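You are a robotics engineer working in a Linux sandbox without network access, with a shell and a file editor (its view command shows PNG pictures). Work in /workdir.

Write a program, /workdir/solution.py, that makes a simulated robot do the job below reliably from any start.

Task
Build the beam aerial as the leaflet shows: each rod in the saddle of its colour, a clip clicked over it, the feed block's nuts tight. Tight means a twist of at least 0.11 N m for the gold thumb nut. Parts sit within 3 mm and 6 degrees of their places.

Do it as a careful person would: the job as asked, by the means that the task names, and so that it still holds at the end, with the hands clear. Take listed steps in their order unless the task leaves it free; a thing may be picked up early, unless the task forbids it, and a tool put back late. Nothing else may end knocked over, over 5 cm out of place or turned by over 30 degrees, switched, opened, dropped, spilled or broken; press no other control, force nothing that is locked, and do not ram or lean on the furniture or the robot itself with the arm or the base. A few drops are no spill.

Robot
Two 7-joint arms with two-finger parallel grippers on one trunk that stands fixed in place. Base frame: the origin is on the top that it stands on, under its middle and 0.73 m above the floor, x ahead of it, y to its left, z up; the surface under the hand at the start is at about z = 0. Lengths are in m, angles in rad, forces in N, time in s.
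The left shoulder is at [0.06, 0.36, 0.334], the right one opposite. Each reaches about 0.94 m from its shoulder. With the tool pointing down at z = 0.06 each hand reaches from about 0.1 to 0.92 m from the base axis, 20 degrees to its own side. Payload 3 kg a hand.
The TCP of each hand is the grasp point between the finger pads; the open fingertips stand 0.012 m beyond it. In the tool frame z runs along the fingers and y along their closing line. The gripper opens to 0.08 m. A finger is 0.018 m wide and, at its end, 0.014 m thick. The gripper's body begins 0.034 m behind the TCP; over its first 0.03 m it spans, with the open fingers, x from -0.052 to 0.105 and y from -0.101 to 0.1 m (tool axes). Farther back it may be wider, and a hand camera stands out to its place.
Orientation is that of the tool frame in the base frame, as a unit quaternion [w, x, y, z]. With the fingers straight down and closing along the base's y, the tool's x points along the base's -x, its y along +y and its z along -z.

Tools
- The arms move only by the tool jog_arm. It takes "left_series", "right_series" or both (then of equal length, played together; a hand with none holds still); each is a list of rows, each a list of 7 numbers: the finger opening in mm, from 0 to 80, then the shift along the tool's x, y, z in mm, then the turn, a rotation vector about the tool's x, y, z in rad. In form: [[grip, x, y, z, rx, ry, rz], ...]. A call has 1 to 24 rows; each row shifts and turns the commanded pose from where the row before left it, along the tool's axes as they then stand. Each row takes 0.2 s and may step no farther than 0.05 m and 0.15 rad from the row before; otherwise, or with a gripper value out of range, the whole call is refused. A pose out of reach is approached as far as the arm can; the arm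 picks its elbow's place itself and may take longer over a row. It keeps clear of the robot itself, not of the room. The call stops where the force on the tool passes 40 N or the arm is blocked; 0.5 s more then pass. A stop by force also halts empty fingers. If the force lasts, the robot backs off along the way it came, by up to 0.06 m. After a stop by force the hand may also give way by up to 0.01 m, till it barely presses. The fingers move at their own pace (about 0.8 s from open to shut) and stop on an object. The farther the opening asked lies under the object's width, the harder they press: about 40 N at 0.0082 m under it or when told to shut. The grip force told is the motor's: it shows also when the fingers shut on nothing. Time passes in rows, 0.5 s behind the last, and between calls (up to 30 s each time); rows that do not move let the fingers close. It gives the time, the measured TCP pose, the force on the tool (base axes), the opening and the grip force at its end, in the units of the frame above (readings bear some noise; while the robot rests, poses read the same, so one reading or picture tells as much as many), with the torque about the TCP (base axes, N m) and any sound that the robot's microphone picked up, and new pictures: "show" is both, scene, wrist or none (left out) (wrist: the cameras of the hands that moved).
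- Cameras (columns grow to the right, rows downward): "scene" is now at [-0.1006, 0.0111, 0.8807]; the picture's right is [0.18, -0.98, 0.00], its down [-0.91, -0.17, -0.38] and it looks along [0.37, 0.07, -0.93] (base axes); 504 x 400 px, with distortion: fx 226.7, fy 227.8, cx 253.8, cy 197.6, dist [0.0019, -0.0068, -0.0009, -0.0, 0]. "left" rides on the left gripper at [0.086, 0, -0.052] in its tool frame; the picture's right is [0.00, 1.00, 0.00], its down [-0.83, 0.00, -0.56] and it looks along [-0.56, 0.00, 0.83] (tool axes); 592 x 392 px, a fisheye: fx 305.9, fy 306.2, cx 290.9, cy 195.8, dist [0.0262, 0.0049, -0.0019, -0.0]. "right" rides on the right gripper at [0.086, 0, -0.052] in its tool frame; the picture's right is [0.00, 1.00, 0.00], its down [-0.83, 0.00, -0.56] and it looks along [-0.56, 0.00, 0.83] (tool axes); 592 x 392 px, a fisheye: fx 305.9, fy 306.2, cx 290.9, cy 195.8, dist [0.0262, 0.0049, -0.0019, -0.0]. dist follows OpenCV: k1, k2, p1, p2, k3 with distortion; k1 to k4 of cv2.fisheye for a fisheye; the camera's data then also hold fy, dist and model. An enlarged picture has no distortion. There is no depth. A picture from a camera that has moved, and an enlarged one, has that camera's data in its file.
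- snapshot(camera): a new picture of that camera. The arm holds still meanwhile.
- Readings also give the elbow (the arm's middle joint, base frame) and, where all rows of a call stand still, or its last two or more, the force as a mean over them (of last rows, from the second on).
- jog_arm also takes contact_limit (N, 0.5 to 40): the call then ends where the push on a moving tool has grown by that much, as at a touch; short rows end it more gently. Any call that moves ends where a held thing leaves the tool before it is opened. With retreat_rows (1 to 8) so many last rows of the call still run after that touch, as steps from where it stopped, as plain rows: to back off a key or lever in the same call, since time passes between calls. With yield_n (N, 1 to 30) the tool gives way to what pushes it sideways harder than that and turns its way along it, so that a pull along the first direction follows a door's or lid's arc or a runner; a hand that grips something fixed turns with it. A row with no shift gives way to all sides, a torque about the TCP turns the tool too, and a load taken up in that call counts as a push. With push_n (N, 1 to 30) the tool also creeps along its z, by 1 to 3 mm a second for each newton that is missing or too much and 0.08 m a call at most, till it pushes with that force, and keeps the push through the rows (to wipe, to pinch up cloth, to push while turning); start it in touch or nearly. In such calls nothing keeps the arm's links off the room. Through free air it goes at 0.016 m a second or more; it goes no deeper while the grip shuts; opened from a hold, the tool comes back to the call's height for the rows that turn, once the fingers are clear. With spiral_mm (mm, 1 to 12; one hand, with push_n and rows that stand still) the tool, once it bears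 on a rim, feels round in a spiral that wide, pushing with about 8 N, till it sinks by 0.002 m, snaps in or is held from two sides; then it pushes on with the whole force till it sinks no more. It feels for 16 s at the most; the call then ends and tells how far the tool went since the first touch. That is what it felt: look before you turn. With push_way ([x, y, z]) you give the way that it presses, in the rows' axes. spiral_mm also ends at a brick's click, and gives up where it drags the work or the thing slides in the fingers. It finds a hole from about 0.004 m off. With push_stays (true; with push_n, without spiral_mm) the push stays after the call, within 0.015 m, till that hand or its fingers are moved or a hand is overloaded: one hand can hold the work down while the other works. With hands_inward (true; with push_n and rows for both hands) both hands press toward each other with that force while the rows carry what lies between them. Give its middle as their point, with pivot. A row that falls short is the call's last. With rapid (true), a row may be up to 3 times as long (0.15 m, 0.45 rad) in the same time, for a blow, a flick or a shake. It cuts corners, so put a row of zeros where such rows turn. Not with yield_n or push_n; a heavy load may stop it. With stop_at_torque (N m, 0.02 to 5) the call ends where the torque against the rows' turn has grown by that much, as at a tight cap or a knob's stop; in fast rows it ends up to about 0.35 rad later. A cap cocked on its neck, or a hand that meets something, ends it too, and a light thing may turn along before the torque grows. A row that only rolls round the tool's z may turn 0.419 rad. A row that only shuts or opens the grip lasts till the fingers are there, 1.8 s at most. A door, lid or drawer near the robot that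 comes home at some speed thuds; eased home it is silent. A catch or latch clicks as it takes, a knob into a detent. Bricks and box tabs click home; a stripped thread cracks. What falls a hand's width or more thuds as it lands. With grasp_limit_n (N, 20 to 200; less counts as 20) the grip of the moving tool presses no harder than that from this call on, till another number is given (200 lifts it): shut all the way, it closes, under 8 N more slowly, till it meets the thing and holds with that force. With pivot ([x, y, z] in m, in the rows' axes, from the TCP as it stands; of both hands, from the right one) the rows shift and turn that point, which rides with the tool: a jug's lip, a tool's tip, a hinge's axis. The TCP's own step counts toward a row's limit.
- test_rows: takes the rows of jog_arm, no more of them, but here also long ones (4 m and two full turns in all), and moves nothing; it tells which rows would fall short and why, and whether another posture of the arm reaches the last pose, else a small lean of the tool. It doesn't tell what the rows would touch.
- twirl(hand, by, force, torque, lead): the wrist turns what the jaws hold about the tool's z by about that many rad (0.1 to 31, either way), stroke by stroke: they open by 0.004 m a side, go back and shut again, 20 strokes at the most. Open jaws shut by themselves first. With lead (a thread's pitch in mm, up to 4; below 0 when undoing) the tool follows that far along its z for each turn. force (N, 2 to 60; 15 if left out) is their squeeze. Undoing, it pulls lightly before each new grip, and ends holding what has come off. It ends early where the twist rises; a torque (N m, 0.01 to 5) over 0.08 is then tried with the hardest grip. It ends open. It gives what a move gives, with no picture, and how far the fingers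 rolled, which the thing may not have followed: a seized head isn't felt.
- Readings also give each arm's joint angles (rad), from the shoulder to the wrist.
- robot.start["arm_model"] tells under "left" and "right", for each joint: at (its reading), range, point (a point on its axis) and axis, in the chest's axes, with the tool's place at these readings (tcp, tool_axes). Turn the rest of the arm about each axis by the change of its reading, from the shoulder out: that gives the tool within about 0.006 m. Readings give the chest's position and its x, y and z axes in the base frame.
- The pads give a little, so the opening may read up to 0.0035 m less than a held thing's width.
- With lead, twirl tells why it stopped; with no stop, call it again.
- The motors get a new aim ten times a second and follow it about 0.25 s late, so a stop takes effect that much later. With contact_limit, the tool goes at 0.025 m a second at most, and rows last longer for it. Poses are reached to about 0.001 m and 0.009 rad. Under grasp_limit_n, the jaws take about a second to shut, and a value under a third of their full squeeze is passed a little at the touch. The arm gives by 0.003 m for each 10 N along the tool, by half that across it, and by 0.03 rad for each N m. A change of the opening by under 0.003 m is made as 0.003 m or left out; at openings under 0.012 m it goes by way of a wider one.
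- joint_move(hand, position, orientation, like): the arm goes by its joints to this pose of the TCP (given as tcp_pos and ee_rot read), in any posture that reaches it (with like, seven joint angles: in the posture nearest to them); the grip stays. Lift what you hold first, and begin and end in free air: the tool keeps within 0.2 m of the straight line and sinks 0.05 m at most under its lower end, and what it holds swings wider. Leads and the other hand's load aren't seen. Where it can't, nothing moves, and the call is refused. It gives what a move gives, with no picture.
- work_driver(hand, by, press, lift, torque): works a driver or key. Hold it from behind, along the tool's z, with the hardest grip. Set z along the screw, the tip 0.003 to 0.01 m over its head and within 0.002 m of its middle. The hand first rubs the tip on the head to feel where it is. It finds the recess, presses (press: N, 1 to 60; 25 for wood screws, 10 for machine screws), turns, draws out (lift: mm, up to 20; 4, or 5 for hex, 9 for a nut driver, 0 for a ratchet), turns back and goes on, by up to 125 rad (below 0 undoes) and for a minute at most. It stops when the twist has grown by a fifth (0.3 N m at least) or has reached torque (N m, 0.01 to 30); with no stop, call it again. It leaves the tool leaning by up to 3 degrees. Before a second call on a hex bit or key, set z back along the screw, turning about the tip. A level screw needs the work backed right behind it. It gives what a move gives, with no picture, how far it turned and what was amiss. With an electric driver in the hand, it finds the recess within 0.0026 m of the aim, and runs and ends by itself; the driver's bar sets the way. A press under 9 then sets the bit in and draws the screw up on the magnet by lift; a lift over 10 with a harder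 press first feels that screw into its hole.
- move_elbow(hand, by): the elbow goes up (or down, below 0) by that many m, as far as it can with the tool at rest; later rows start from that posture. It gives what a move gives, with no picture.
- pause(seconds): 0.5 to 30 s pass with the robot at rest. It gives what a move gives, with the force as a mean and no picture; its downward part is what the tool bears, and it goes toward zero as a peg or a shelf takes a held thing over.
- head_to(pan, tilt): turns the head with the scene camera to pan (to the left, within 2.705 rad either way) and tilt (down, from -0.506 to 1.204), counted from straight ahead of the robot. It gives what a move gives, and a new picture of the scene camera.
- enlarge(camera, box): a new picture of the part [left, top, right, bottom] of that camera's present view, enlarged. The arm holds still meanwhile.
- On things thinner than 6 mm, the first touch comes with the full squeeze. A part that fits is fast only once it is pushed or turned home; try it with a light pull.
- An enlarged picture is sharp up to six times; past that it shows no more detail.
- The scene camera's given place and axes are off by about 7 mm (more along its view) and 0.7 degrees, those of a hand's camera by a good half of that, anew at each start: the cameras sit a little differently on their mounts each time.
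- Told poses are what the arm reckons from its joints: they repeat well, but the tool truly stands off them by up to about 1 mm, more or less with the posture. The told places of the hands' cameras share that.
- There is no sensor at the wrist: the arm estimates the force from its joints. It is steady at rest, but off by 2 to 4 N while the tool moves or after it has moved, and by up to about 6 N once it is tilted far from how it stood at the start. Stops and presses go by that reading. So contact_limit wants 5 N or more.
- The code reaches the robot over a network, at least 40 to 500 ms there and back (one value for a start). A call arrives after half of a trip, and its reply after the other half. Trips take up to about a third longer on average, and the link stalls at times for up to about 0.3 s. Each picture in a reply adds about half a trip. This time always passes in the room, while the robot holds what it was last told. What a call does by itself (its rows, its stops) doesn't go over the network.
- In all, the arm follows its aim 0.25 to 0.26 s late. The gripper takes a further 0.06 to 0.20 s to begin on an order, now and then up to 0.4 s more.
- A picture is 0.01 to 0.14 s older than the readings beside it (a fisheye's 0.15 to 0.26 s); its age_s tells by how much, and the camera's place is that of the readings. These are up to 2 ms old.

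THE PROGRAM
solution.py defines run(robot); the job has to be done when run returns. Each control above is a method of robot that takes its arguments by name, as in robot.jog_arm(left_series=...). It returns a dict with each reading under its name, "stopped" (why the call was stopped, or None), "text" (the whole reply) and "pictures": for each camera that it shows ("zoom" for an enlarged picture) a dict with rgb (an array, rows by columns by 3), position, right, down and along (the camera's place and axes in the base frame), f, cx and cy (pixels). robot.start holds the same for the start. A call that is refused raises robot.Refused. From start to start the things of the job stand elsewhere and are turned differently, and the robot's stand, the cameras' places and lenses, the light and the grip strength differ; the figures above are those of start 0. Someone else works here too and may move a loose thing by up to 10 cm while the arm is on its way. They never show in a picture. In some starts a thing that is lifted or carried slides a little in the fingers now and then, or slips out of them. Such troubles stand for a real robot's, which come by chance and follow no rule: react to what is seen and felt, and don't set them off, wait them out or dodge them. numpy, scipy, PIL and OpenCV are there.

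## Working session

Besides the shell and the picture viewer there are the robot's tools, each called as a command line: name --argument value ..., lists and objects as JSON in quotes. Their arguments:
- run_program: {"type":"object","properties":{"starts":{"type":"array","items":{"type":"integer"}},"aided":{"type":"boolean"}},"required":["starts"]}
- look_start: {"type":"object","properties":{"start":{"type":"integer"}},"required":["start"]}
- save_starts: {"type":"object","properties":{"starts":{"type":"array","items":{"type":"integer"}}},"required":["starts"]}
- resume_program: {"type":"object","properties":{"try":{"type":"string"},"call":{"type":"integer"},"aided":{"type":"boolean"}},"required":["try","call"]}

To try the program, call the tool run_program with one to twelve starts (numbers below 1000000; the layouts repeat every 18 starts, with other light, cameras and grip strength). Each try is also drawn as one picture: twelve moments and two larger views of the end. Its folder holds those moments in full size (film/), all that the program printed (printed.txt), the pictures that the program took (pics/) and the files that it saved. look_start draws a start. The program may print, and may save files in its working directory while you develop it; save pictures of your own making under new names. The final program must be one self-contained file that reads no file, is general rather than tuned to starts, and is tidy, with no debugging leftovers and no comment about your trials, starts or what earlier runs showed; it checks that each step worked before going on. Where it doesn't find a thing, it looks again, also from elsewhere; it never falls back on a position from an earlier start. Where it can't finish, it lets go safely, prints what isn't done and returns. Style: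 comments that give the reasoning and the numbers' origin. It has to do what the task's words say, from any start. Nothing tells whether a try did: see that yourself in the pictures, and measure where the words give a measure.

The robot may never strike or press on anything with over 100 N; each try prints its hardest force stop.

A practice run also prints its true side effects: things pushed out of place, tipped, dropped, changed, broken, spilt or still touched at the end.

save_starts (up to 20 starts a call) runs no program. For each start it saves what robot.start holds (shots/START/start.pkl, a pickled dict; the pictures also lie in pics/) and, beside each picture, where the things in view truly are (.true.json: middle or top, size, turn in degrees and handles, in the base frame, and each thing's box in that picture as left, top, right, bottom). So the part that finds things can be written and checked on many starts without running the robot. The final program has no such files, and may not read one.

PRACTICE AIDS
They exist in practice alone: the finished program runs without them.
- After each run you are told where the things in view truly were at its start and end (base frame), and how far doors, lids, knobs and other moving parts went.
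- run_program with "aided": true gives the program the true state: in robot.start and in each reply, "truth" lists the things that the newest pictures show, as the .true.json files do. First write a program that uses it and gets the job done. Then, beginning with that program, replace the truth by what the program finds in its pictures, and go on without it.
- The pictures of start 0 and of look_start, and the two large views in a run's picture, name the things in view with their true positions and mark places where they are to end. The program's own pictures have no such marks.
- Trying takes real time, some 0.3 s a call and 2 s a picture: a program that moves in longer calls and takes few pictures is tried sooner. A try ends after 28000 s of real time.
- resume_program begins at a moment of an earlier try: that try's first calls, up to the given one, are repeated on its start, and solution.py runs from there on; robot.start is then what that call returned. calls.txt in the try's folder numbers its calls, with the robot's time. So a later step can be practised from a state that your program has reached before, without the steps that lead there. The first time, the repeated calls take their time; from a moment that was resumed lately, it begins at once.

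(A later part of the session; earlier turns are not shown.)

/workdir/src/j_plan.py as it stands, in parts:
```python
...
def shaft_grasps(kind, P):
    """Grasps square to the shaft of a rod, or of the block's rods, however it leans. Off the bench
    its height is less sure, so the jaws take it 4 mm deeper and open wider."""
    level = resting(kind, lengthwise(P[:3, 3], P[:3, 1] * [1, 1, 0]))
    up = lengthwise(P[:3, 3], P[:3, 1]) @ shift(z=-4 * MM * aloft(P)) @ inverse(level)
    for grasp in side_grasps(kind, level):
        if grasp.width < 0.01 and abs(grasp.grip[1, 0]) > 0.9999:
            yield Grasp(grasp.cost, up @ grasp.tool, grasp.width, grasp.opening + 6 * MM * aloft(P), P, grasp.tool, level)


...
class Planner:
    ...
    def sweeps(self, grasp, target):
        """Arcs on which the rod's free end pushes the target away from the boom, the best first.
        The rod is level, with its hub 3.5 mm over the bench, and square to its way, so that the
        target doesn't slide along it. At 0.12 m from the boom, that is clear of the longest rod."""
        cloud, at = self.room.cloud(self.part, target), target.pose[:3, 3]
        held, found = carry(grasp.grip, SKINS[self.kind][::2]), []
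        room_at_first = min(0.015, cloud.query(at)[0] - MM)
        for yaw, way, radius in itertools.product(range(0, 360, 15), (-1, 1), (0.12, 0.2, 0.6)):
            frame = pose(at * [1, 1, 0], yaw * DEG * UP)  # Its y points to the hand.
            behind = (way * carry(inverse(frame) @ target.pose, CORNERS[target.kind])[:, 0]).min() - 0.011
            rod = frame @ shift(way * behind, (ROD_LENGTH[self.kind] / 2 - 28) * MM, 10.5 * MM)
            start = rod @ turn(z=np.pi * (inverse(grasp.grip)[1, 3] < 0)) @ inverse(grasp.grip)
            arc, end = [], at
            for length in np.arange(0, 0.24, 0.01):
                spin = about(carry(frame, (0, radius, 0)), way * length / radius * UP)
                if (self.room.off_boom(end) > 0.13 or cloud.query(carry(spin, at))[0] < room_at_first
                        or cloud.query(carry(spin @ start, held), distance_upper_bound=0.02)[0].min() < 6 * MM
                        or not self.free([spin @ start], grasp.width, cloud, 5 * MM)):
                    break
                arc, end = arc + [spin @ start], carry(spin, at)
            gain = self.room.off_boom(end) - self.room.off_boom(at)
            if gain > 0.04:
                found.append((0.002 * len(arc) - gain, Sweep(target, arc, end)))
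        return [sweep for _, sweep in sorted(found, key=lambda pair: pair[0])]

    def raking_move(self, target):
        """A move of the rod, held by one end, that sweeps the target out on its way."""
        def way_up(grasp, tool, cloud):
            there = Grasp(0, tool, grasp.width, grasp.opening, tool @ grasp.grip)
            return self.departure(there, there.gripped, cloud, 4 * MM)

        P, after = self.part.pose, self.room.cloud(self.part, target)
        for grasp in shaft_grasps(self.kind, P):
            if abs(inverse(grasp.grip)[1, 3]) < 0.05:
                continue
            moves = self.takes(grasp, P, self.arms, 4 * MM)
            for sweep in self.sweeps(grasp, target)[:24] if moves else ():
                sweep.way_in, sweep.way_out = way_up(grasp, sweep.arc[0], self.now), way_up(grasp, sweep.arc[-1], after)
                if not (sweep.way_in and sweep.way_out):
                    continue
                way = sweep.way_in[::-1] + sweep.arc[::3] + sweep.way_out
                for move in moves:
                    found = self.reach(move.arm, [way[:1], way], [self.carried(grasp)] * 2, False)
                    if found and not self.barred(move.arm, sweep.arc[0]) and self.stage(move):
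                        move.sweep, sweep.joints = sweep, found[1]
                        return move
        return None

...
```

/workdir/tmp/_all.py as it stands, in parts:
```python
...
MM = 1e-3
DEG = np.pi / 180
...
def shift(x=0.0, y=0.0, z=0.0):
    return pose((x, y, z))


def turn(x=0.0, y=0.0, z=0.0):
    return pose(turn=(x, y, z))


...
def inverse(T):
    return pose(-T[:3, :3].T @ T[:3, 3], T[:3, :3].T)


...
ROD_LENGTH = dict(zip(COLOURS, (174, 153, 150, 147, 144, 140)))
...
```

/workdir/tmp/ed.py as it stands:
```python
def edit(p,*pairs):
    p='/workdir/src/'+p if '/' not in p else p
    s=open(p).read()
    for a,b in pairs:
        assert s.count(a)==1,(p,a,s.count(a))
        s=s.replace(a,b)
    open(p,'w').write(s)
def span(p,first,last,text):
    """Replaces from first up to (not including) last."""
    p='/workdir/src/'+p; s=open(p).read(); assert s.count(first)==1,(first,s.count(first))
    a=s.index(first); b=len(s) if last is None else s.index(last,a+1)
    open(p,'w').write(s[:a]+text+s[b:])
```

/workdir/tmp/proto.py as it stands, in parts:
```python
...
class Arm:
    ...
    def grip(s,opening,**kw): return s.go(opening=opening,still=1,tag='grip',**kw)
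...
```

```bash
cd /workdir/tmp; export OMP_NUM_THREADS=1 OPENBLAS_NUM_THREADS=1; python3 - <<'E'
from ed import *
edit('j_plan.py',("abs(grasp.grip[1, 0]) > 0.9999","abs(grasp.tool[:3, 1] @ level[:3, 0]) > 0.9999"),
('''        The rod is level, with its hub 3.5 mm over the bench, and square to its way, so that the
        target doesn't slide along it. At 0.12 m from the boom, that is clear of the longest rod."""''',
'''        The rod is square to its way, so that the target doesn't slide along it. It slopes down by
        14 degrees to 4 mm over the bench, which keeps the hand's body above the aerial."""'''),
("(0.12, 0.2, 0.6)","(0.07, 0.13, 0.25)"),
('''            rod = frame @ shift(way * behind, (ROD_LENGTH[self.kind] / 2 - 28) * MM, 10.5 * MM)
''','''            tip = frame @ shift(way * behind, -18 * MM, 7.5 * MM) @ turn(x=14 * DEG)
            rod = tip @ shift(y=ROD_LENGTH[self.kind] / 2 * MM)
'''),
('''            if abs(inverse(grasp.grip)[1, 3]) < 0.05:
''','''            if abs(inverse(grasp.grip)[1, 3]) < 0.055:
'''))
E
(timeout 560 python3 t43.py 0 late 25 > o1.txt 2>&1 &) ; timeout 560 python3 t43.py 1 early 25 > o2.txt 2>&1; sleep 1; cat o1.txt o2.txt
```

```text
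15 clip -0.121 -0.055 rake purple right lean -0 n 11 end [-0.175 -0.138] 6s
11 clip 0.14 0.05 rake purple right lean -0 n 10 end [0.133 0.139] 6s
17 clip 0.011 0.052 rake purple left lean -0 n 12 end [0.073 0.139] 7s
13 clip -0.249 0.043 grasp 0s
13 clip -0.166 0.044 rake purple left lean -0 n 11 end [-0.134  0.138] 6s
13 clip -0.106 -0.009 rake purple right lean -15 n 18 end [ 0.002 -0.136] 9s
0 clip 0.072 0.018 rake purple left lean -0 n 15 end [-0.043  0.086] 7s
2 clip -0.066 0.06 rake purple right lean -15 n 7 end [-0.087  0.114] 9s
6 clip 0.062 0.023 rake purple left lean -0 n 9 end [0.128 0.065] 7s
12 clip -0.101 -0.002 rake purple left lean -0 n 24 end [ 0.098 -0.1  ] 6s
1 clip -0.078 0.009 rake purple left lean -0 n 23 end [0.115 0.099] 7s
16 clip 0.035 -0.019 rake purple left lean -0 n 17 end [ 0.14  -0.137] 6s
5 clip -0.141 0.015 rake purple left lean -0 n 17 end [-0.01   0.102] 6s
16 clip 0.171 -0.053 NONE 6s
10 clip -0.034 0.036 rake purple left lean -0 n 15 end [0.059 0.131] 6s
2 clip -0.225 -0.011 NONE 6s
17 clip 0.029 -0.024 rake purple left lean -0 n 16 end [-0.072 -0.133] 5s
1 clip -0.154 0.053 rake purple left lean -0 n 12 end [-0.092  0.14 ] 6s
11 clip 0.052 0.051 rake purple right lean -0 n 12 end [-0.01   0.138] 6s
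1 clip 0.208 -0.0 rake purple left lean -0 n 15 end [0.211 0.138] 4s
17 clip 0.228 0.054 grasp 1s
11 clip 0.114 -0.0 rake purple right lean -15 n 11 end [0.044 0.06 ] 7s
4 clip -0.051 0.028 rake purple left lean -0 n 16 end [0.043 0.134] 6s
14 clip 0.197 -0.046 grasp 4s
17 clip 0.215 -0.058 grasp 3s
8 nut 0.206 -0.014 rake red right lean -0 n 15 end [0.24  0.115] 4s
4 clip -0.047 0.013 rake red left lean -0 n 14 end [-0.081  0.137] 6s
11 nut -0.237 0.01 rake red left lean -0 n 14 end [-0.236  0.139] 4s
14 clip 0.128 -0.008 NONE 16s
17 clip -0.057 -0.012 rake orange left lean -0 n 15 end [-0.144 -0.091] 6s
0 nut -0.115 -0.001 rake orange left lean 18 n 16 end [ 0.01  -0.079] 6s
13 nut 0.098 0.002 rake red left lean -0 n 17 end [ 0.035 -0.135] 5s
13 clip 0.216 0.001 rake red left lean -0 n 9 end [ 0.256 -0.063] 6s
7 nut 0.123 0.005 rake red left lean 18 n 19 end [0.027 0.14 ] 5s
7 clip 0.004 -0.002 rake red left lean 18 n 15 end [-0.029 -0.131] 6s
8 nut 0.153 0.0 NONE 9s
17 nut 0.128 -0.012 rake orange left lean -0 n 14 end [ 0.061 -0.102] 5s
6 clip -0.247 0.006 rake red right lean -0 n 14 end [-0.247  0.134] 6s
7 nut 0.136 0.019 NONE 10s
0 clip -0.238 0.007 rake red left lean 34 n 14 end [-0.238  0.135] 7s
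17 nut 0.119 -0.012 rake orange left lean -0 n 15 end [ 0.055 -0.111] 5s
5 clip -0.098 0.008 rake red left lean -0 n 13 end [-0.168  0.087] 6s
10 clip -0.247 -0.01 grasp 7s
10 clip -0.126 0.011 rake orange right lean -0 n 23 end [0.066 0.101] 5s
13 clip -0.069 -0.003 rake red left lean -0 n 10 end [-0.121 -0.069] 5s
10 clip -0.075 -0.002 rake orange right lean -0 n 14 end [-0.166  0.089] 5s
2 clip -0.1 0.003 rake red right lean -0 n 17 end [-0.169 -0.138] 6s
15 nut 0.13 0.01 NONE 13s
6 nut 0.081 0.0 rake red left lean -0 n 16 end [0.051 0.139] 7s
1 clip -0.148 -0.015 grasp 2s
```

```bash
cd /workdir; wc -l src/*.py; cat tmp/mk.sh; cat tmp/z_log.py; cat src/a_head.py
```

```text
    78 src/a_head.py
   200 src/b_shapes.py
   101 src/c_view.py
   122 src/d_fit.py
   272 src/e_match.py
   143 src/g_chain.py
   129 src/h_room.py
   284 src/i_arm.py
   408 src/j_plan.py
   429 src/k_sight.py
   433 src/m_job.py
  2599 total
#!/bin/sh
# usage: mk.sh extra files...  -> solution.py
cd /workdir; cat src/*.py "$@" > solution.py; python3 -c "import ast;ast.parse(open('solution.py').read())" && wc -l solution.py


import pickle, sys, time, traceback
np.set_printoptions(precision=4, suppress=True, linewidth=200)
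class Logged:
    def __init__(s, robot):
        s._r, s.start, s.Refused, s.log, s.t = robot, robot.start, robot.Refused, [], 0
        s.out = open('out.txt', 'w'); s.cpu = time.process_time()
        s.log.append(('start', {}, s._strip(robot.start)))
    def _strip(s, r):
        r = dict(r)
        if 'pictures' in r: r['pictures'] = {c: {k: v for k, v in p.items() if k != 'rgb'} for c, p in r['pictures'].items()}
        return r
    def save(s): pickle.dump(s.log, open('log.pkl', 'wb')); s.out.flush()
    def __getattr__(s, name):
        def call(**kw):
            cpu = time.process_time() - s.cpu
            try: r = getattr(s._r, name)(**kw)
            except s.Refused as e:
                s.log.append((name, kw, 'REFUSED ' + str(e))); print('   REFUSED', name, str(e)[:150]); raise
            s.t = r.get('t', s.t); s.log.append((name, kw, dict(s._strip(r), cpu=cpu))); s.cpu = time.process_time()
            extra = [l for l in r['text'].split('\n') if not l.startswith(('left', 'right', 't:', 'chest', 'head'))]
            if extra and name != 'enlarge': print('   .', name, ' | '.join(extra)[:260])
            return r
        return call
_run = run
def run(robot):
    global print
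    robot = Logged(robot)
    import builtins
    def print(*a): builtins.print(f'[{len(robot.log) - 1} {robot.t:.0f}s]', *a, file=robot.out)
    try: _run(robot)
    except Exception:
        print(traceback.format_exc()); builtins.print(traceback.format_exc()[-300:])
    finally: robot.save()
import heapq
import itertools

import cv2
import numpy as np
from scipy import ndimage
from scipy.optimize import least_squares
from scipy.spatial import ConvexHull, cKDTree
from scipy.spatial.transform import Rotation

MM = 1e-3
DEG = np.pi / 180
HANDS = ("left", "right")
UP = np.array([0.0, 0.0, 1.0])


# ----------------------------------------------------------------------------------------
# Poses are 4 x 4 matrices in the base frame.
# ----------------------------------------------------------------------------------------

def pose(at=(0, 0, 0), turn=(0, 0, 0)):
    """A pose from a place and a rotation vector or matrix."""
    T = np.eye(4)
    T[:3, :3] = turn if np.shape(turn) == (3, 3) else cv2.Rodrigues(np.array(turn, float))[0]
    T[:3, 3] = at
    return T


def shift(x=0.0, y=0.0, z=0.0):
    return pose((x, y, z))


def turn(x=0.0, y=0.0, z=0.0):
    return pose(turn=(x, y, z))


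def downward(at, yaw):
    """The tool pointing down with its fingers closing along that bearing."""
    return pose(at, (0, 0, yaw - np.pi / 2)) @ turn(y=np.pi)


def about(point, spin):
    """The turn by a rotation vector about a point."""
    return pose(point, spin) @ pose(-point)


def bearing(v):
    return np.arctan2(v[1], v[0])


def inverse(T):
    return pose(-T[:3, :3].T @ T[:3, 3], T[:3, :3].T)


def carry(T, points):
    return np.asarray(points) @ T[:3, :3].T + T[:3, 3]


def rotvec(T):
    return Rotation.from_matrix(T[..., :3, :3]).as_rotvec()


def norm(v):
    return np.linalg.norm(v, axis=-1)


def unit(v):
    return v / np.maximum(norm(v), 1e-12)[..., None]


def apart(A, B):
    """The distance and the angle between two poses."""
    return norm(A[:3, 3] - B[:3, 3]), norm(rotvec(inverse(A) @ B))


def ramp(x, zero, one):
    return np.clip((x - zero) / (one - zero), 0, 1)
```

```bash
cd /workdir; cat src/m_job.py | sed -n 1,480p
```

```text
# ----------------------------------------------------------------------------------------
# The job.
# ----------------------------------------------------------------------------------------

TOUCH = 6  # N; the force reading wanders by up to 4 N while the tool moves
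# How high a part is held over its seat for a look: 8 mm or more over the studs or walls.
LOOK_LIFT = {"block": 0.034, "nut": 0.022, "clip": 0.024, **dict.fromkeys(COLOURS, 0.02)}
# How far over its seat a part comes to rest by itself: a nut on the thread, a clip on its catches.
FIRST_TOUCH = {"block": 0.0, "nut": 5.3 * MM, "clip": 1 * MM, **dict.fromkeys(COLOURS, 0.0)}
PITCH = 0.8  # mm; the studs are M5
TWIST = 0.16  # N m; the 0.11 asked for, and a margin for the wrist's estimate


def pose_error(kind, A, B):
    """The distance and angle between two poses of a part; a nut's turn doesn't count."""
    distance, angle = apart(A, B)
    return distance, np.arccos(min(1.0, A[:3, 2] @ B[:3, 2])) if kind == "nut" else angle


class Job:
    def __init__(self, robot):
        self.robot = robot
        chest = pose(robot.start["chest position"], np.array(robot.start["chest axes"]).T)
        self.room = Room({hand: Chain(robot.start["arm_model"][hand], chest) for hand in HANDS})
        self.arms = [Arm(robot, hand, self.room) for hand in HANDS]
        self.arms[0].other, self.arms[1].other = self.arms[::-1]
        self.sight = Sight(robot, self.room, self.arms)
        self.failures = []  # the arm and the tool's pose, wherever one didn't get through
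        self.last_place = None  # where a part that goes missing was last
        self.known = 0  # how many parts were known after the latest search

    def prepare(self):
        """Gets the arms out of the way, calibrates the cameras and finds the parts."""
        self.sight.find_fixtures()
        for arm in self.arms:
            arm.choose_park()
        self.park()
        self.sight.turn_head(0, 1.2)
        self.sight.find_fixtures()
        for arm in self.arms:
            self.sight.calibrate_hand(arm)
        mean = (self.arms[0].boom + self.arms[1].boom) / 2
        self.room.boom = pose(mean[:3, 3] * [1, 1, 0], bearing(mean[:3, 0]) * UP)
        self.sight.search(self.sight.all_found)
        self.known = len(self.room.parts)

    def park(self):
        """The arm that is farther out to its side goes first, to make way for the other."""
        for arm in sorted(self.arms, key=lambda arm: -arm.tcp[1, 3] * arm.chain.shoulder[1]):
            arm.retire()

    # Choosing the next move.

    def barred(self, arm, T):
        gaps = [apart(T, tried) for other, tried in self.failures if other is arm]
        return sum(distance < 0.012 and angle < 10 * DEG for distance, angle in gaps) >= 2

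    def planner(self, part, seat=None):
        seat = seat or part.seat or next(
            seat for seat in SEATS if seat.kind == part.kind and not self.room.built(seat))
        return Planner(self.room, self.arms, self.sight.bench, self.barred, part, seat)

    def move_towards(self, seat, parts):
        """The move that gets one of the parts farthest on its way to the seat."""
        goal = self.room.boom @ seat.pose
        parts = sorted(parts, key=lambda part: (-round(part.pose[2, 2]), norm((part.pose - goal)[:3, 3])))
        planners = [self.planner(part, seat) for part in parts]
        ways = Planner.fitting_move, Planner.tipping_move, Planner.clearing_move
        return next(filter(None, (way(planner) for way, planner in itertools.product(ways, planners))), None)

    def forget(self, near=None):
        """Strikes loose parts off the list so that they are looked for anew: all, or those within
        the hand's reach of one."""
        for part in self.room.loose():
            if near is None or norm((part.pose - near.pose)[:3, 3]) < 0.1:
                self.room.parts.remove(part)

    def find_lost(self):
        """Looks for parts that have gone missing at once, since they may lie in a hand's way."""
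        if len(self.room.parts) < self.known:
            self.sight.search(lambda: len(self.room.parts) >= self.known, self.last_place)
        self.known = len(self.room.parts)

    def move_aside(self, part):
        """Moves a part to open bench, upright if that can be done in the same go. Tells whether
        there was a way to."""
        def plan():
            planner = self.planner(part)
            return planner.tipping_move() or planner.clearing_move()

        return self.attempt(plan) or self.rake_out(part)

    def rake_out(self, target):
        """Sweeps a part out from under the aerial with a rod: with a loose one if there is any, or
        else with the last that has no clip on yet. Tells whether there was a way to."""
        room = self.room
        if aloft(target.pose) or room.off_boom(target.pose[:3, 3]) > 0.08:
            return False
        unclipped = [room.built(seat.needs) for seat in SEATS[::-1] if seat.kind == "clip" and not room.built(seat)]
        rods = [part for part in room.loose() + unclipped if part and part.kind in COLOURS and part is not target]
        return any(self.attempt(lambda: self.planner(rod).raking_move(target)) for rod in rods[:4])

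    def attempt(self, plan, seat=None):
        """Carries out the move that plan() gives, and tells whether there was one."""
        move = plan()
        if move:
            self.carry_out(move, plan, seat)
        return bool(move)

    def clear_the_way(self, seat):
        """Moves out one part that the growing aerial would shut in. Tells whether there was one."""
        for part in self.room.loose():
            if part.kind != seat.kind and part.tries < 2:
                part.tries += 1
                if self.planner(part).gets_shut_in() and self.move_aside(part):
                    return True
                part.tries = 2
        return False

    def advance(self, seat):
        """Makes one move for the seat's sake."""
        room = self.room
        if not room.loose(seat.kind):
            self.sight.search(lambda: room.loose(seat.kind))
        if not room.loose(seat.kind):
            self.forget()  # It may have been taken for another part, or for a phantom.
            self.sight.phantoms.clear()
            raise Setback("the part isn't to be found", 4)
        move = self.move_towards(seat, room.loose(seat.kind))
        if move:
            return self.carry_out(move, lambda: self.move_towards(seat, [move.part]), seat)
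        wanted = cKDTree(np.vstack([carry(part.pose, SKINS[part.kind]) for part in room.loose(seat.kind)]))
        others = [(wanted.query(carry(part.pose, SKINS[part.kind]))[0].min(), part)
                  for part in room.loose() if part.kind != seat.kind]
        for distance, part in sorted(others, key=lambda pair: pair[0]):
            if distance < 0.12 and self.move_aside(part):
                return
        if any(self.rake_out(part) for part in room.loose(seat.kind)):
            return
        self.failures.clear()
        for part in room.loose(seat.kind):
            self.last_place = part.pose[:3, 3]
            self.sight.strike_off(part)
        raise Setback("neither hand can get at the part", 3)

    # Carrying a move out.

    def carry_out(self, move, replan, seat):
        """Looks at the part from above it, plans anew from that, and moves it."""
        part = move.part
        self.last_place = part.pose[:3, 3]
        for _ in range(3):
            arm = move.arm
            print("MOVE", part.kind, arm.hand, "seat" if move.seated is not None else move.rest[:3, 3], round(move.cost, 2), part.pose[:3, 3], move.grasp.tool[:3, 2])
            try:
                arm.travel(move.joints)
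                self.sight.examine(arm, part)
            except Setback:
                self.failures += [(arm, move.grasp.tool)] * (1 if arm.is_near(move.way_in[-1]) else 2)
                raise
            move = replan()
            if not move:
                raise Setback("seen from close by, the part lies too awkwardly")
            arm = move.arm
            if arm.is_near(move.way_in[-1]) and np.abs(arm.joints - move.joints).max() < 0.6:
                break
        else:
            arm.travel(move.joints)
        print("MOVE", part.kind, arm.hand, "seat" if move.seated is not None else move.rest[:3, 3], round(move.cost, 2), part.pose[:3, 3], move.grasp.tool[:3, 2])
        self.pick(move)
        over_origin = arm.joints
        try:
            if move.sweep:
                self.rake(arm, move.sweep)
            arm.travel(move.next_joints)
            if move.seated is None:
                self.set_down(arm, move.way_down, move.way_off, move.rest, move.grasp.opening)
            else:
                self.build_in(arm, seat, move.seated)
        except Setback:
            self.last_place = arm.tcp[:3, 3]
            if arm.load:
                self.failures.append((arm, move.way_down[0] if move.seated is None else
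                                      self.room.boom @ move.seated @ inverse(move.grasp.grip)))
                arm.travel(over_origin)
                self.set_down(arm, move.way_out, move.way_in, move.grasp.gripped, move.grasp.opening)
            elif move.seated is not None and part not in self.room.parts:
                over_seat = shift(z=FIRST_TOUCH[part.kind]) @ self.room.boom @ move.seated
                if norm((arm.tcp @ arm.grip - over_seat)[:2, 3]) < 0.005:  # It may have fallen onto it.
                    self.room.parts.append(Part(part.kind, over_seat))
            raise

    def rake(self, arm, sweep):
        """Wherever the sweep ends, its target has to be looked for afterwards."""
        arm.travel(sweep.joints)
        self.room.parts.remove(sweep.target)
        self.last_place = sweep.end
        arm.go(*sweep.way_in[::-1], *sweep.arc, step=0.012, contact_limit=TOUCH + 2)
        passed = [T for T in sweep.way_in[::-1] + sweep.arc]
        print("raked", arm.arrived, arm.stopped, sweep.target.pose[:3, 3], sweep.end)
        if arm.arrived:
            arm.go(*sweep.way_out, step=0.02)
            return
        self.failures += [(arm, sweep.arc[0])] * 2
        reached = np.argmin([norm((arm.tcp - T)[:3, 3]) for T in passed])
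        arm.go(*passed[:max(1, reached)][::-1], step=0.012)

    def descend(self, arm, way):
        """Goes down a way: briskly while the hand is 12 mm clear of everything, and then
        feeling for a touch. Gives the distance by which it fell short."""
        way = [arm.aim, *way[::-1]]
        steps = [T for A, B in zip(way, way[1:]) for T in between(A, B, 0.012, 0.1)]
        cloud = self.room.cloud(arm.load)

        def clear(T):
            points = carry(T, arm.outline())
            return points[:, 2].min() > 0.014 and cloud.query(points)[0].min() > 0.012 and hand_gap(
                T, max(arm.width, arm.opening), cloud.data[cloud.query_ball_point(T[:3, 3], 0.17)]) > 0.012

        brisk = len(list(itertools.takewhile(clear, steps[:-1])))
        if brisk:
            arm.go(*steps[:brisk - 1][1::2], steps[brisk - 1])
        if arm.arrived:
            arm.go(*steps[brisk:], step=0.012, contact_limit=TOUCH + 2)
        return norm((arm.tcp - steps[-1])[:3, 3])

    def withdraw(self, arm, way):
        """Goes up a way from wherever the tool is on it."""
        arm.go(*[T for T in way[1:-1] if T[2, 3] > arm.tcp[2, 3]], way[-1], step=0.02)

    def pick(self, move):
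        arm, part, grasp = move.arm, move.part, move.grasp
        self.sight.surveys.clear()
        arm.jaws(grasp.opening)
        if self.descend(arm, move.way_in) > 3 * MM:
            # A touch means that things lie otherwise than thought; without one, it is the arm
            # that can't get there.
            self.failures += [(arm, grasp.tool)] * (1 if arm.stopped else 2)
            if arm.stopped:
                self.forget(near=part)
            self.withdraw(arm, move.way_in)
            raise Setback("the hand didn't get down to the part")
        arm.jaws(0)
        # The pads give by up to 3.5 mm. Any hold will do just to move the part.
        exact = move.seated is not None or grasp.down is not grasp.tool
        print("grasp", part.kind, arm.width, grasp.width, (arm.tcp - grasp.tool)[:3, 3] / MM)
        if arm.width < 2 * MM or (exact and not -3.5 * MM < arm.width - grasp.width < 1.5 * MM):
            self.failures.append((arm, grasp.tool))
            arm.jaws(min(0.08, max(grasp.opening, arm.width + 4 * MM)))
            self.withdraw(arm, move.way_in)
            raise Setback("the jaws didn't shut on the part as they should")
        arm.load, arm.grip = part, inverse(arm.tcp) @ grasp.gripped
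        part.held, part.seat = True, None
        arm.grip[1, 3] = grasp.grip[1, 3]  # The jaws centre the part.
        low, out, high = move.way_out
        if np.abs(out - low).max() > 1e-6:
            arm.go(low, out, step=0.01, contact_limit=TOUCH + 4)
            if not arm.arrived:
                self.failures += [(arm, grasp.tool)] * 2
                self.release(arm, arm.tcp @ arm.grip, grasp.opening)
                arm.rise()
                raise Setback("the part caught on something")
        arm.go(high, step=0.02)

    def release(self, arm, T, opening):
        part, arm.load = arm.load, None
        part.held, part.pose = False, T
        arm.jaws(opening)
        return part

    def set_down(self, arm, way_down, way_off, rest, opening):
        """Lets go only once the bench is felt. The last of the way is slow, or it would knock."""
        self.descend(arm, [shift(z=3 * MM) @ way_down[0], *way_down[1:]])
        if arm.arrived:
            arm.go(shift(z=-12 * MM) @ arm.aim, step=1.2 * MM, contact_limit=TOUCH)
        print("set down", (arm.tcp - way_down[0])[:3, 3] / MM)
        if arm.arrived:
            raise Setback("there is no bench under the part")
        self.release(arm, rest, opening).tries = 2
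        self.withdraw(arm, way_off)

    # Building a part in.

    def look_at_seat(self, arm, seat, *poses):
        """An enlarged picture of the seat and of its part at these poses, and the boom's pose
        in it. Errors of the camera and the arm then cancel between the boom and the part."""
        corners = CORNERS[seat.kind].clip(-0.045, 0.045)
        deck = carry(arm.boom @ seat.pose, [(x, y, -0.012) for x in (-0.03, 0.03) for y in (-0.02, 0.02)])
        view = arm.look(np.vstack([deck] + [carry(T, 1.15 * corners) for T in poses]))
        blockers = self.room.solids()[:-2] + arm.solids() + [(SHAPES[seat.kind], poses[0])]
        T, share = fit(view, SHAPES["boom"], arm.boom, [2.5 * MM, 2.5 * MM, 0.8 * MM, 0, 0, 0.5 * DEG],
                       blockers=blockers)
        print("  boom", round(share, 2), ((T - arm.boom) @ seat.pose)[:3, 3] / MM, rotvec(inverse(arm.boom) @ T)[2] / DEG)
        return view, T if share > 0.35 else arm.boom

    def measure_grip(self, arm, view, planned):
        """Finds the held part in the picture. It may have slid or turned between the pads."""
        kind, axes, blockers = arm.load.kind, arm.tcp[:3, :3], arm.solids()
        near = [2.5 * MM, 1.5 * MM, 0.8 * MM, 1 * DEG, 3 * DEG, 1 * DEG * (kind != "nut")]
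        T, share = fit(view, SHAPES[kind], arm.tcp @ arm.grip, near, axes, blockers)
        slid = arm.tcp @ arm.grip
        for spread in ([10 * MM, 1.5 * MM, 8 * MM, 0, 20 * DEG, 0], near):
            slid, slid_share = fit(view, SHAPES[kind], slid, spread, axes, blockers)
        print("  grip", round(share, 2), (inverse(arm.tcp) @ T - arm.grip)[:3, 3] / MM, rotvec(inverse(arm.tcp) @ T @ inverse(arm.grip)) / DEG, "| slid", round(slid_share, 2), (inverse(arm.tcp) @ slid - arm.grip)[:3, 3] / MM, rotvec(inverse(arm.tcp) @ slid @ inverse(arm.grip)) / DEG)
        if slid_share > share + 0.05:
            T, share = slid, slid_share
        arm.grip = inverse(arm.tcp) @ T
        if share < 0.45 or arm.grip[:3, 2] @ planned[:3, 2] < np.cos(14 * DEG):
            raise Setback("the part sits badly in the fingers")

    def in_place(self, arm, view, part, boom):
        """Checks in the picture that a built part sits well within the 3 mm and 6 degrees that are
        allowed. If it doesn't, it has to be looked for anew."""
        kind, should = part.kind, boom @ inverse(self.room.boom) @ part.pose
        blockers = self.room.solids(part) + arm.solids()
        blockers += [(SHAPES[arm.load.kind], arm.tcp @ arm.grip)] if arm.load else []
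        fits = [fit(view, SHAPES[kind], should, np.array([MM] * 3 + [2 * DEG, 2 * DEG, 2 * DEG * (kind != "nut")]) * size,
                    blockers=blockers) for size in (1.5, 7)]
        T, share = fits[fits[1][1] > fits[0][1] + 0.15]  # A wider search gains up to 0.1 by chance.
        distance, angle = pose_error(kind, T, should)
        print("  in place", kind, [round(f[1], 2) for f in fits], (inverse(should) @ T)[:3, 3] / MM, round(angle / DEG, 1))
        if share < 0.4 or distance > 2.5 * MM or angle > 5 * DEG:
            self.room.parts.remove(part)
            raise Setback(f"the {part.seat.name} isn't in its place")

    def align(self, arm, seat, seated):
        """Holds the part over its seat and corrects that by sight. Gives the tool's pose with the
        part home."""
        goal, planned = arm.boom @ seated @ inverse(arm.grip), arm.grip
        for _ in range(4):
            arm.go(shift(z=LOOK_LIFT[seat.kind]) @ goal, step=0.012, contact_limit=TOUCH + 2)
            view, boom = self.look_at_seat(arm, seat, arm.tcp @ arm.grip)
            self.measure_grip(arm, view, planned)
            if seat.kind == "clip":
                self.in_place(arm, view, self.room.built(seat.needs), boom)
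            before, goal = goal, boom @ seated @ inverse(arm.grip)
            distance, angle = apart(before, goal)
            if distance < 2.5 * MM and angle < 2.5 * DEG:
                return goal
        raise Setback("the part doesn't keep still in the fingers")

    def lower_into_seat(self, arm, seat, seated):
        """Lowers the part till it bears on its seat; if it lands on a rim, feels round for the way in."""
        for attempt in range(3):
            goal = self.align(arm, seat, seated)
            # The tool stands a little off its aim, and keeps doing so on the way down.
            aim = pose((arm.aim - arm.tcp)[:3, 3]) @ goal
            touch = FIRST_TOUCH[seat.kind]
            arm.go(shift(z=LOOK_LIFT[seat.kind] - 2 * MM) @ aim, shift(z=touch - 4 * MM) @ aim,
                   step=2 * MM, contact_limit=TOUCH)
            height = (arm.tcp - goal)[2, 3] - touch
            print("  lowered", seat.kind, round(height / MM, 1), (arm.tcp - goal)[:2, 3] / MM)
            if height > 2 * MM and attempt:
                height = (arm.press(10, spiral_mm=3) - goal)[2, 3] - touch
                print("  spiral", round(height / MM, 1))
            if height < 2 * MM:
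                return goal
            arm.go(shift(z=LOOK_LIFT[seat.kind] - height - touch) @ arm.aim, step=0.01)
        raise Setback("the part doesn't go into its seat")

    def click(self, arm):
        """Push fits take up to 30 N. This one may have snapped at the first touch already."""
        for force in (16, 23, 30):
            arm.press(force)
            if "snap" in arm.sounds.split("pop")[-1]:
                return
        raise Setback("the clip doesn't click")

    def tighten(self, arm):
        """The thread is 5.3 mm long, which is 42 rad. Tells whether the twist was reached."""
        for _ in range(5):
            reply = arm.note(self.robot.twirl(hand=arm.hand, by=15, force=25, torque=TWIST, lead=PITCH))
            arm.aim = arm.tcp
            if "torque asked for" in reply["text"]:
                return True
        return False

    def build_in(self, arm, seat, seated):
        opening, fast, arm.sounds = arm.width + PLAY, True, ""
        self.lower_into_seat(arm, seat, seated)
        if seat.kind == "clip":
            self.click(arm)
        if seat.kind == "nut":
            part, arm.load = arm.load, None
            fast = self.tighten(arm)
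            arm.load = part
        part = self.release(arm, self.room.boom @ seated, opening)
        part.seat = seat
        arm.go(shift(z=0.045) @ arm.aim, step=0.015)
        view, boom = self.look_at_seat(arm, seat, arm.boom @ seated)
        self.in_place(arm, view, part, boom)
        if not fast:
            part.seat = None
            raise Setback("the nut doesn't get tight")
        print("BUILT", seat.name)

    def let_go(self, arm):
        """As a last resort, sets down what the hand holds on whatever is under it."""
        arm.go(shift(z=-arm.tcp[2, 3]) @ arm.aim, step=0.012, contact_limit=TOUCH)
        self.last_place = arm.tcp[:3, 3]
        self.room.parts.remove(self.release(arm, arm.tcp @ arm.grip, min(0.08, arm.width + PLAY)))
        arm.rise()

    def build(self):
        """Works through the leaflet in its order, and goes back to a step that has come undone."""
        trouble = dict.fromkeys(SEATS, 0.0)
        while seat := next((seat for seat in SEATS if not self.room.built(seat)), None):
            if trouble[seat] > 14:
                raise Setback(f"the {seat.name} can't be built in")
            trouble[seat] += 0.25  # so that no step can go on for ever
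            try:
                self.find_lost()
                if not self.clear_the_way(seat):
                    self.advance(seat)
            except Setback as setback:
                print(f"{seat.name}: {setback.args[0]}")
                trouble[seat] += setback.weight
                for arm in self.arms:
                    if arm.load:
                        self.let_go(arm)


def run(robot):
    job = Job(robot)
    for stage in (lambda: (job.prepare(), job.build()), job.park):
        try:
            stage()
        except Setback as setback:
            print(f"Stopped: {setback.args[0]}")
    undone = [seat.name for seat in SEATS if not job.room.built(seat)]
    print("Not done: " + ", ".join(undone) if undone else "The aerial is built.")
```

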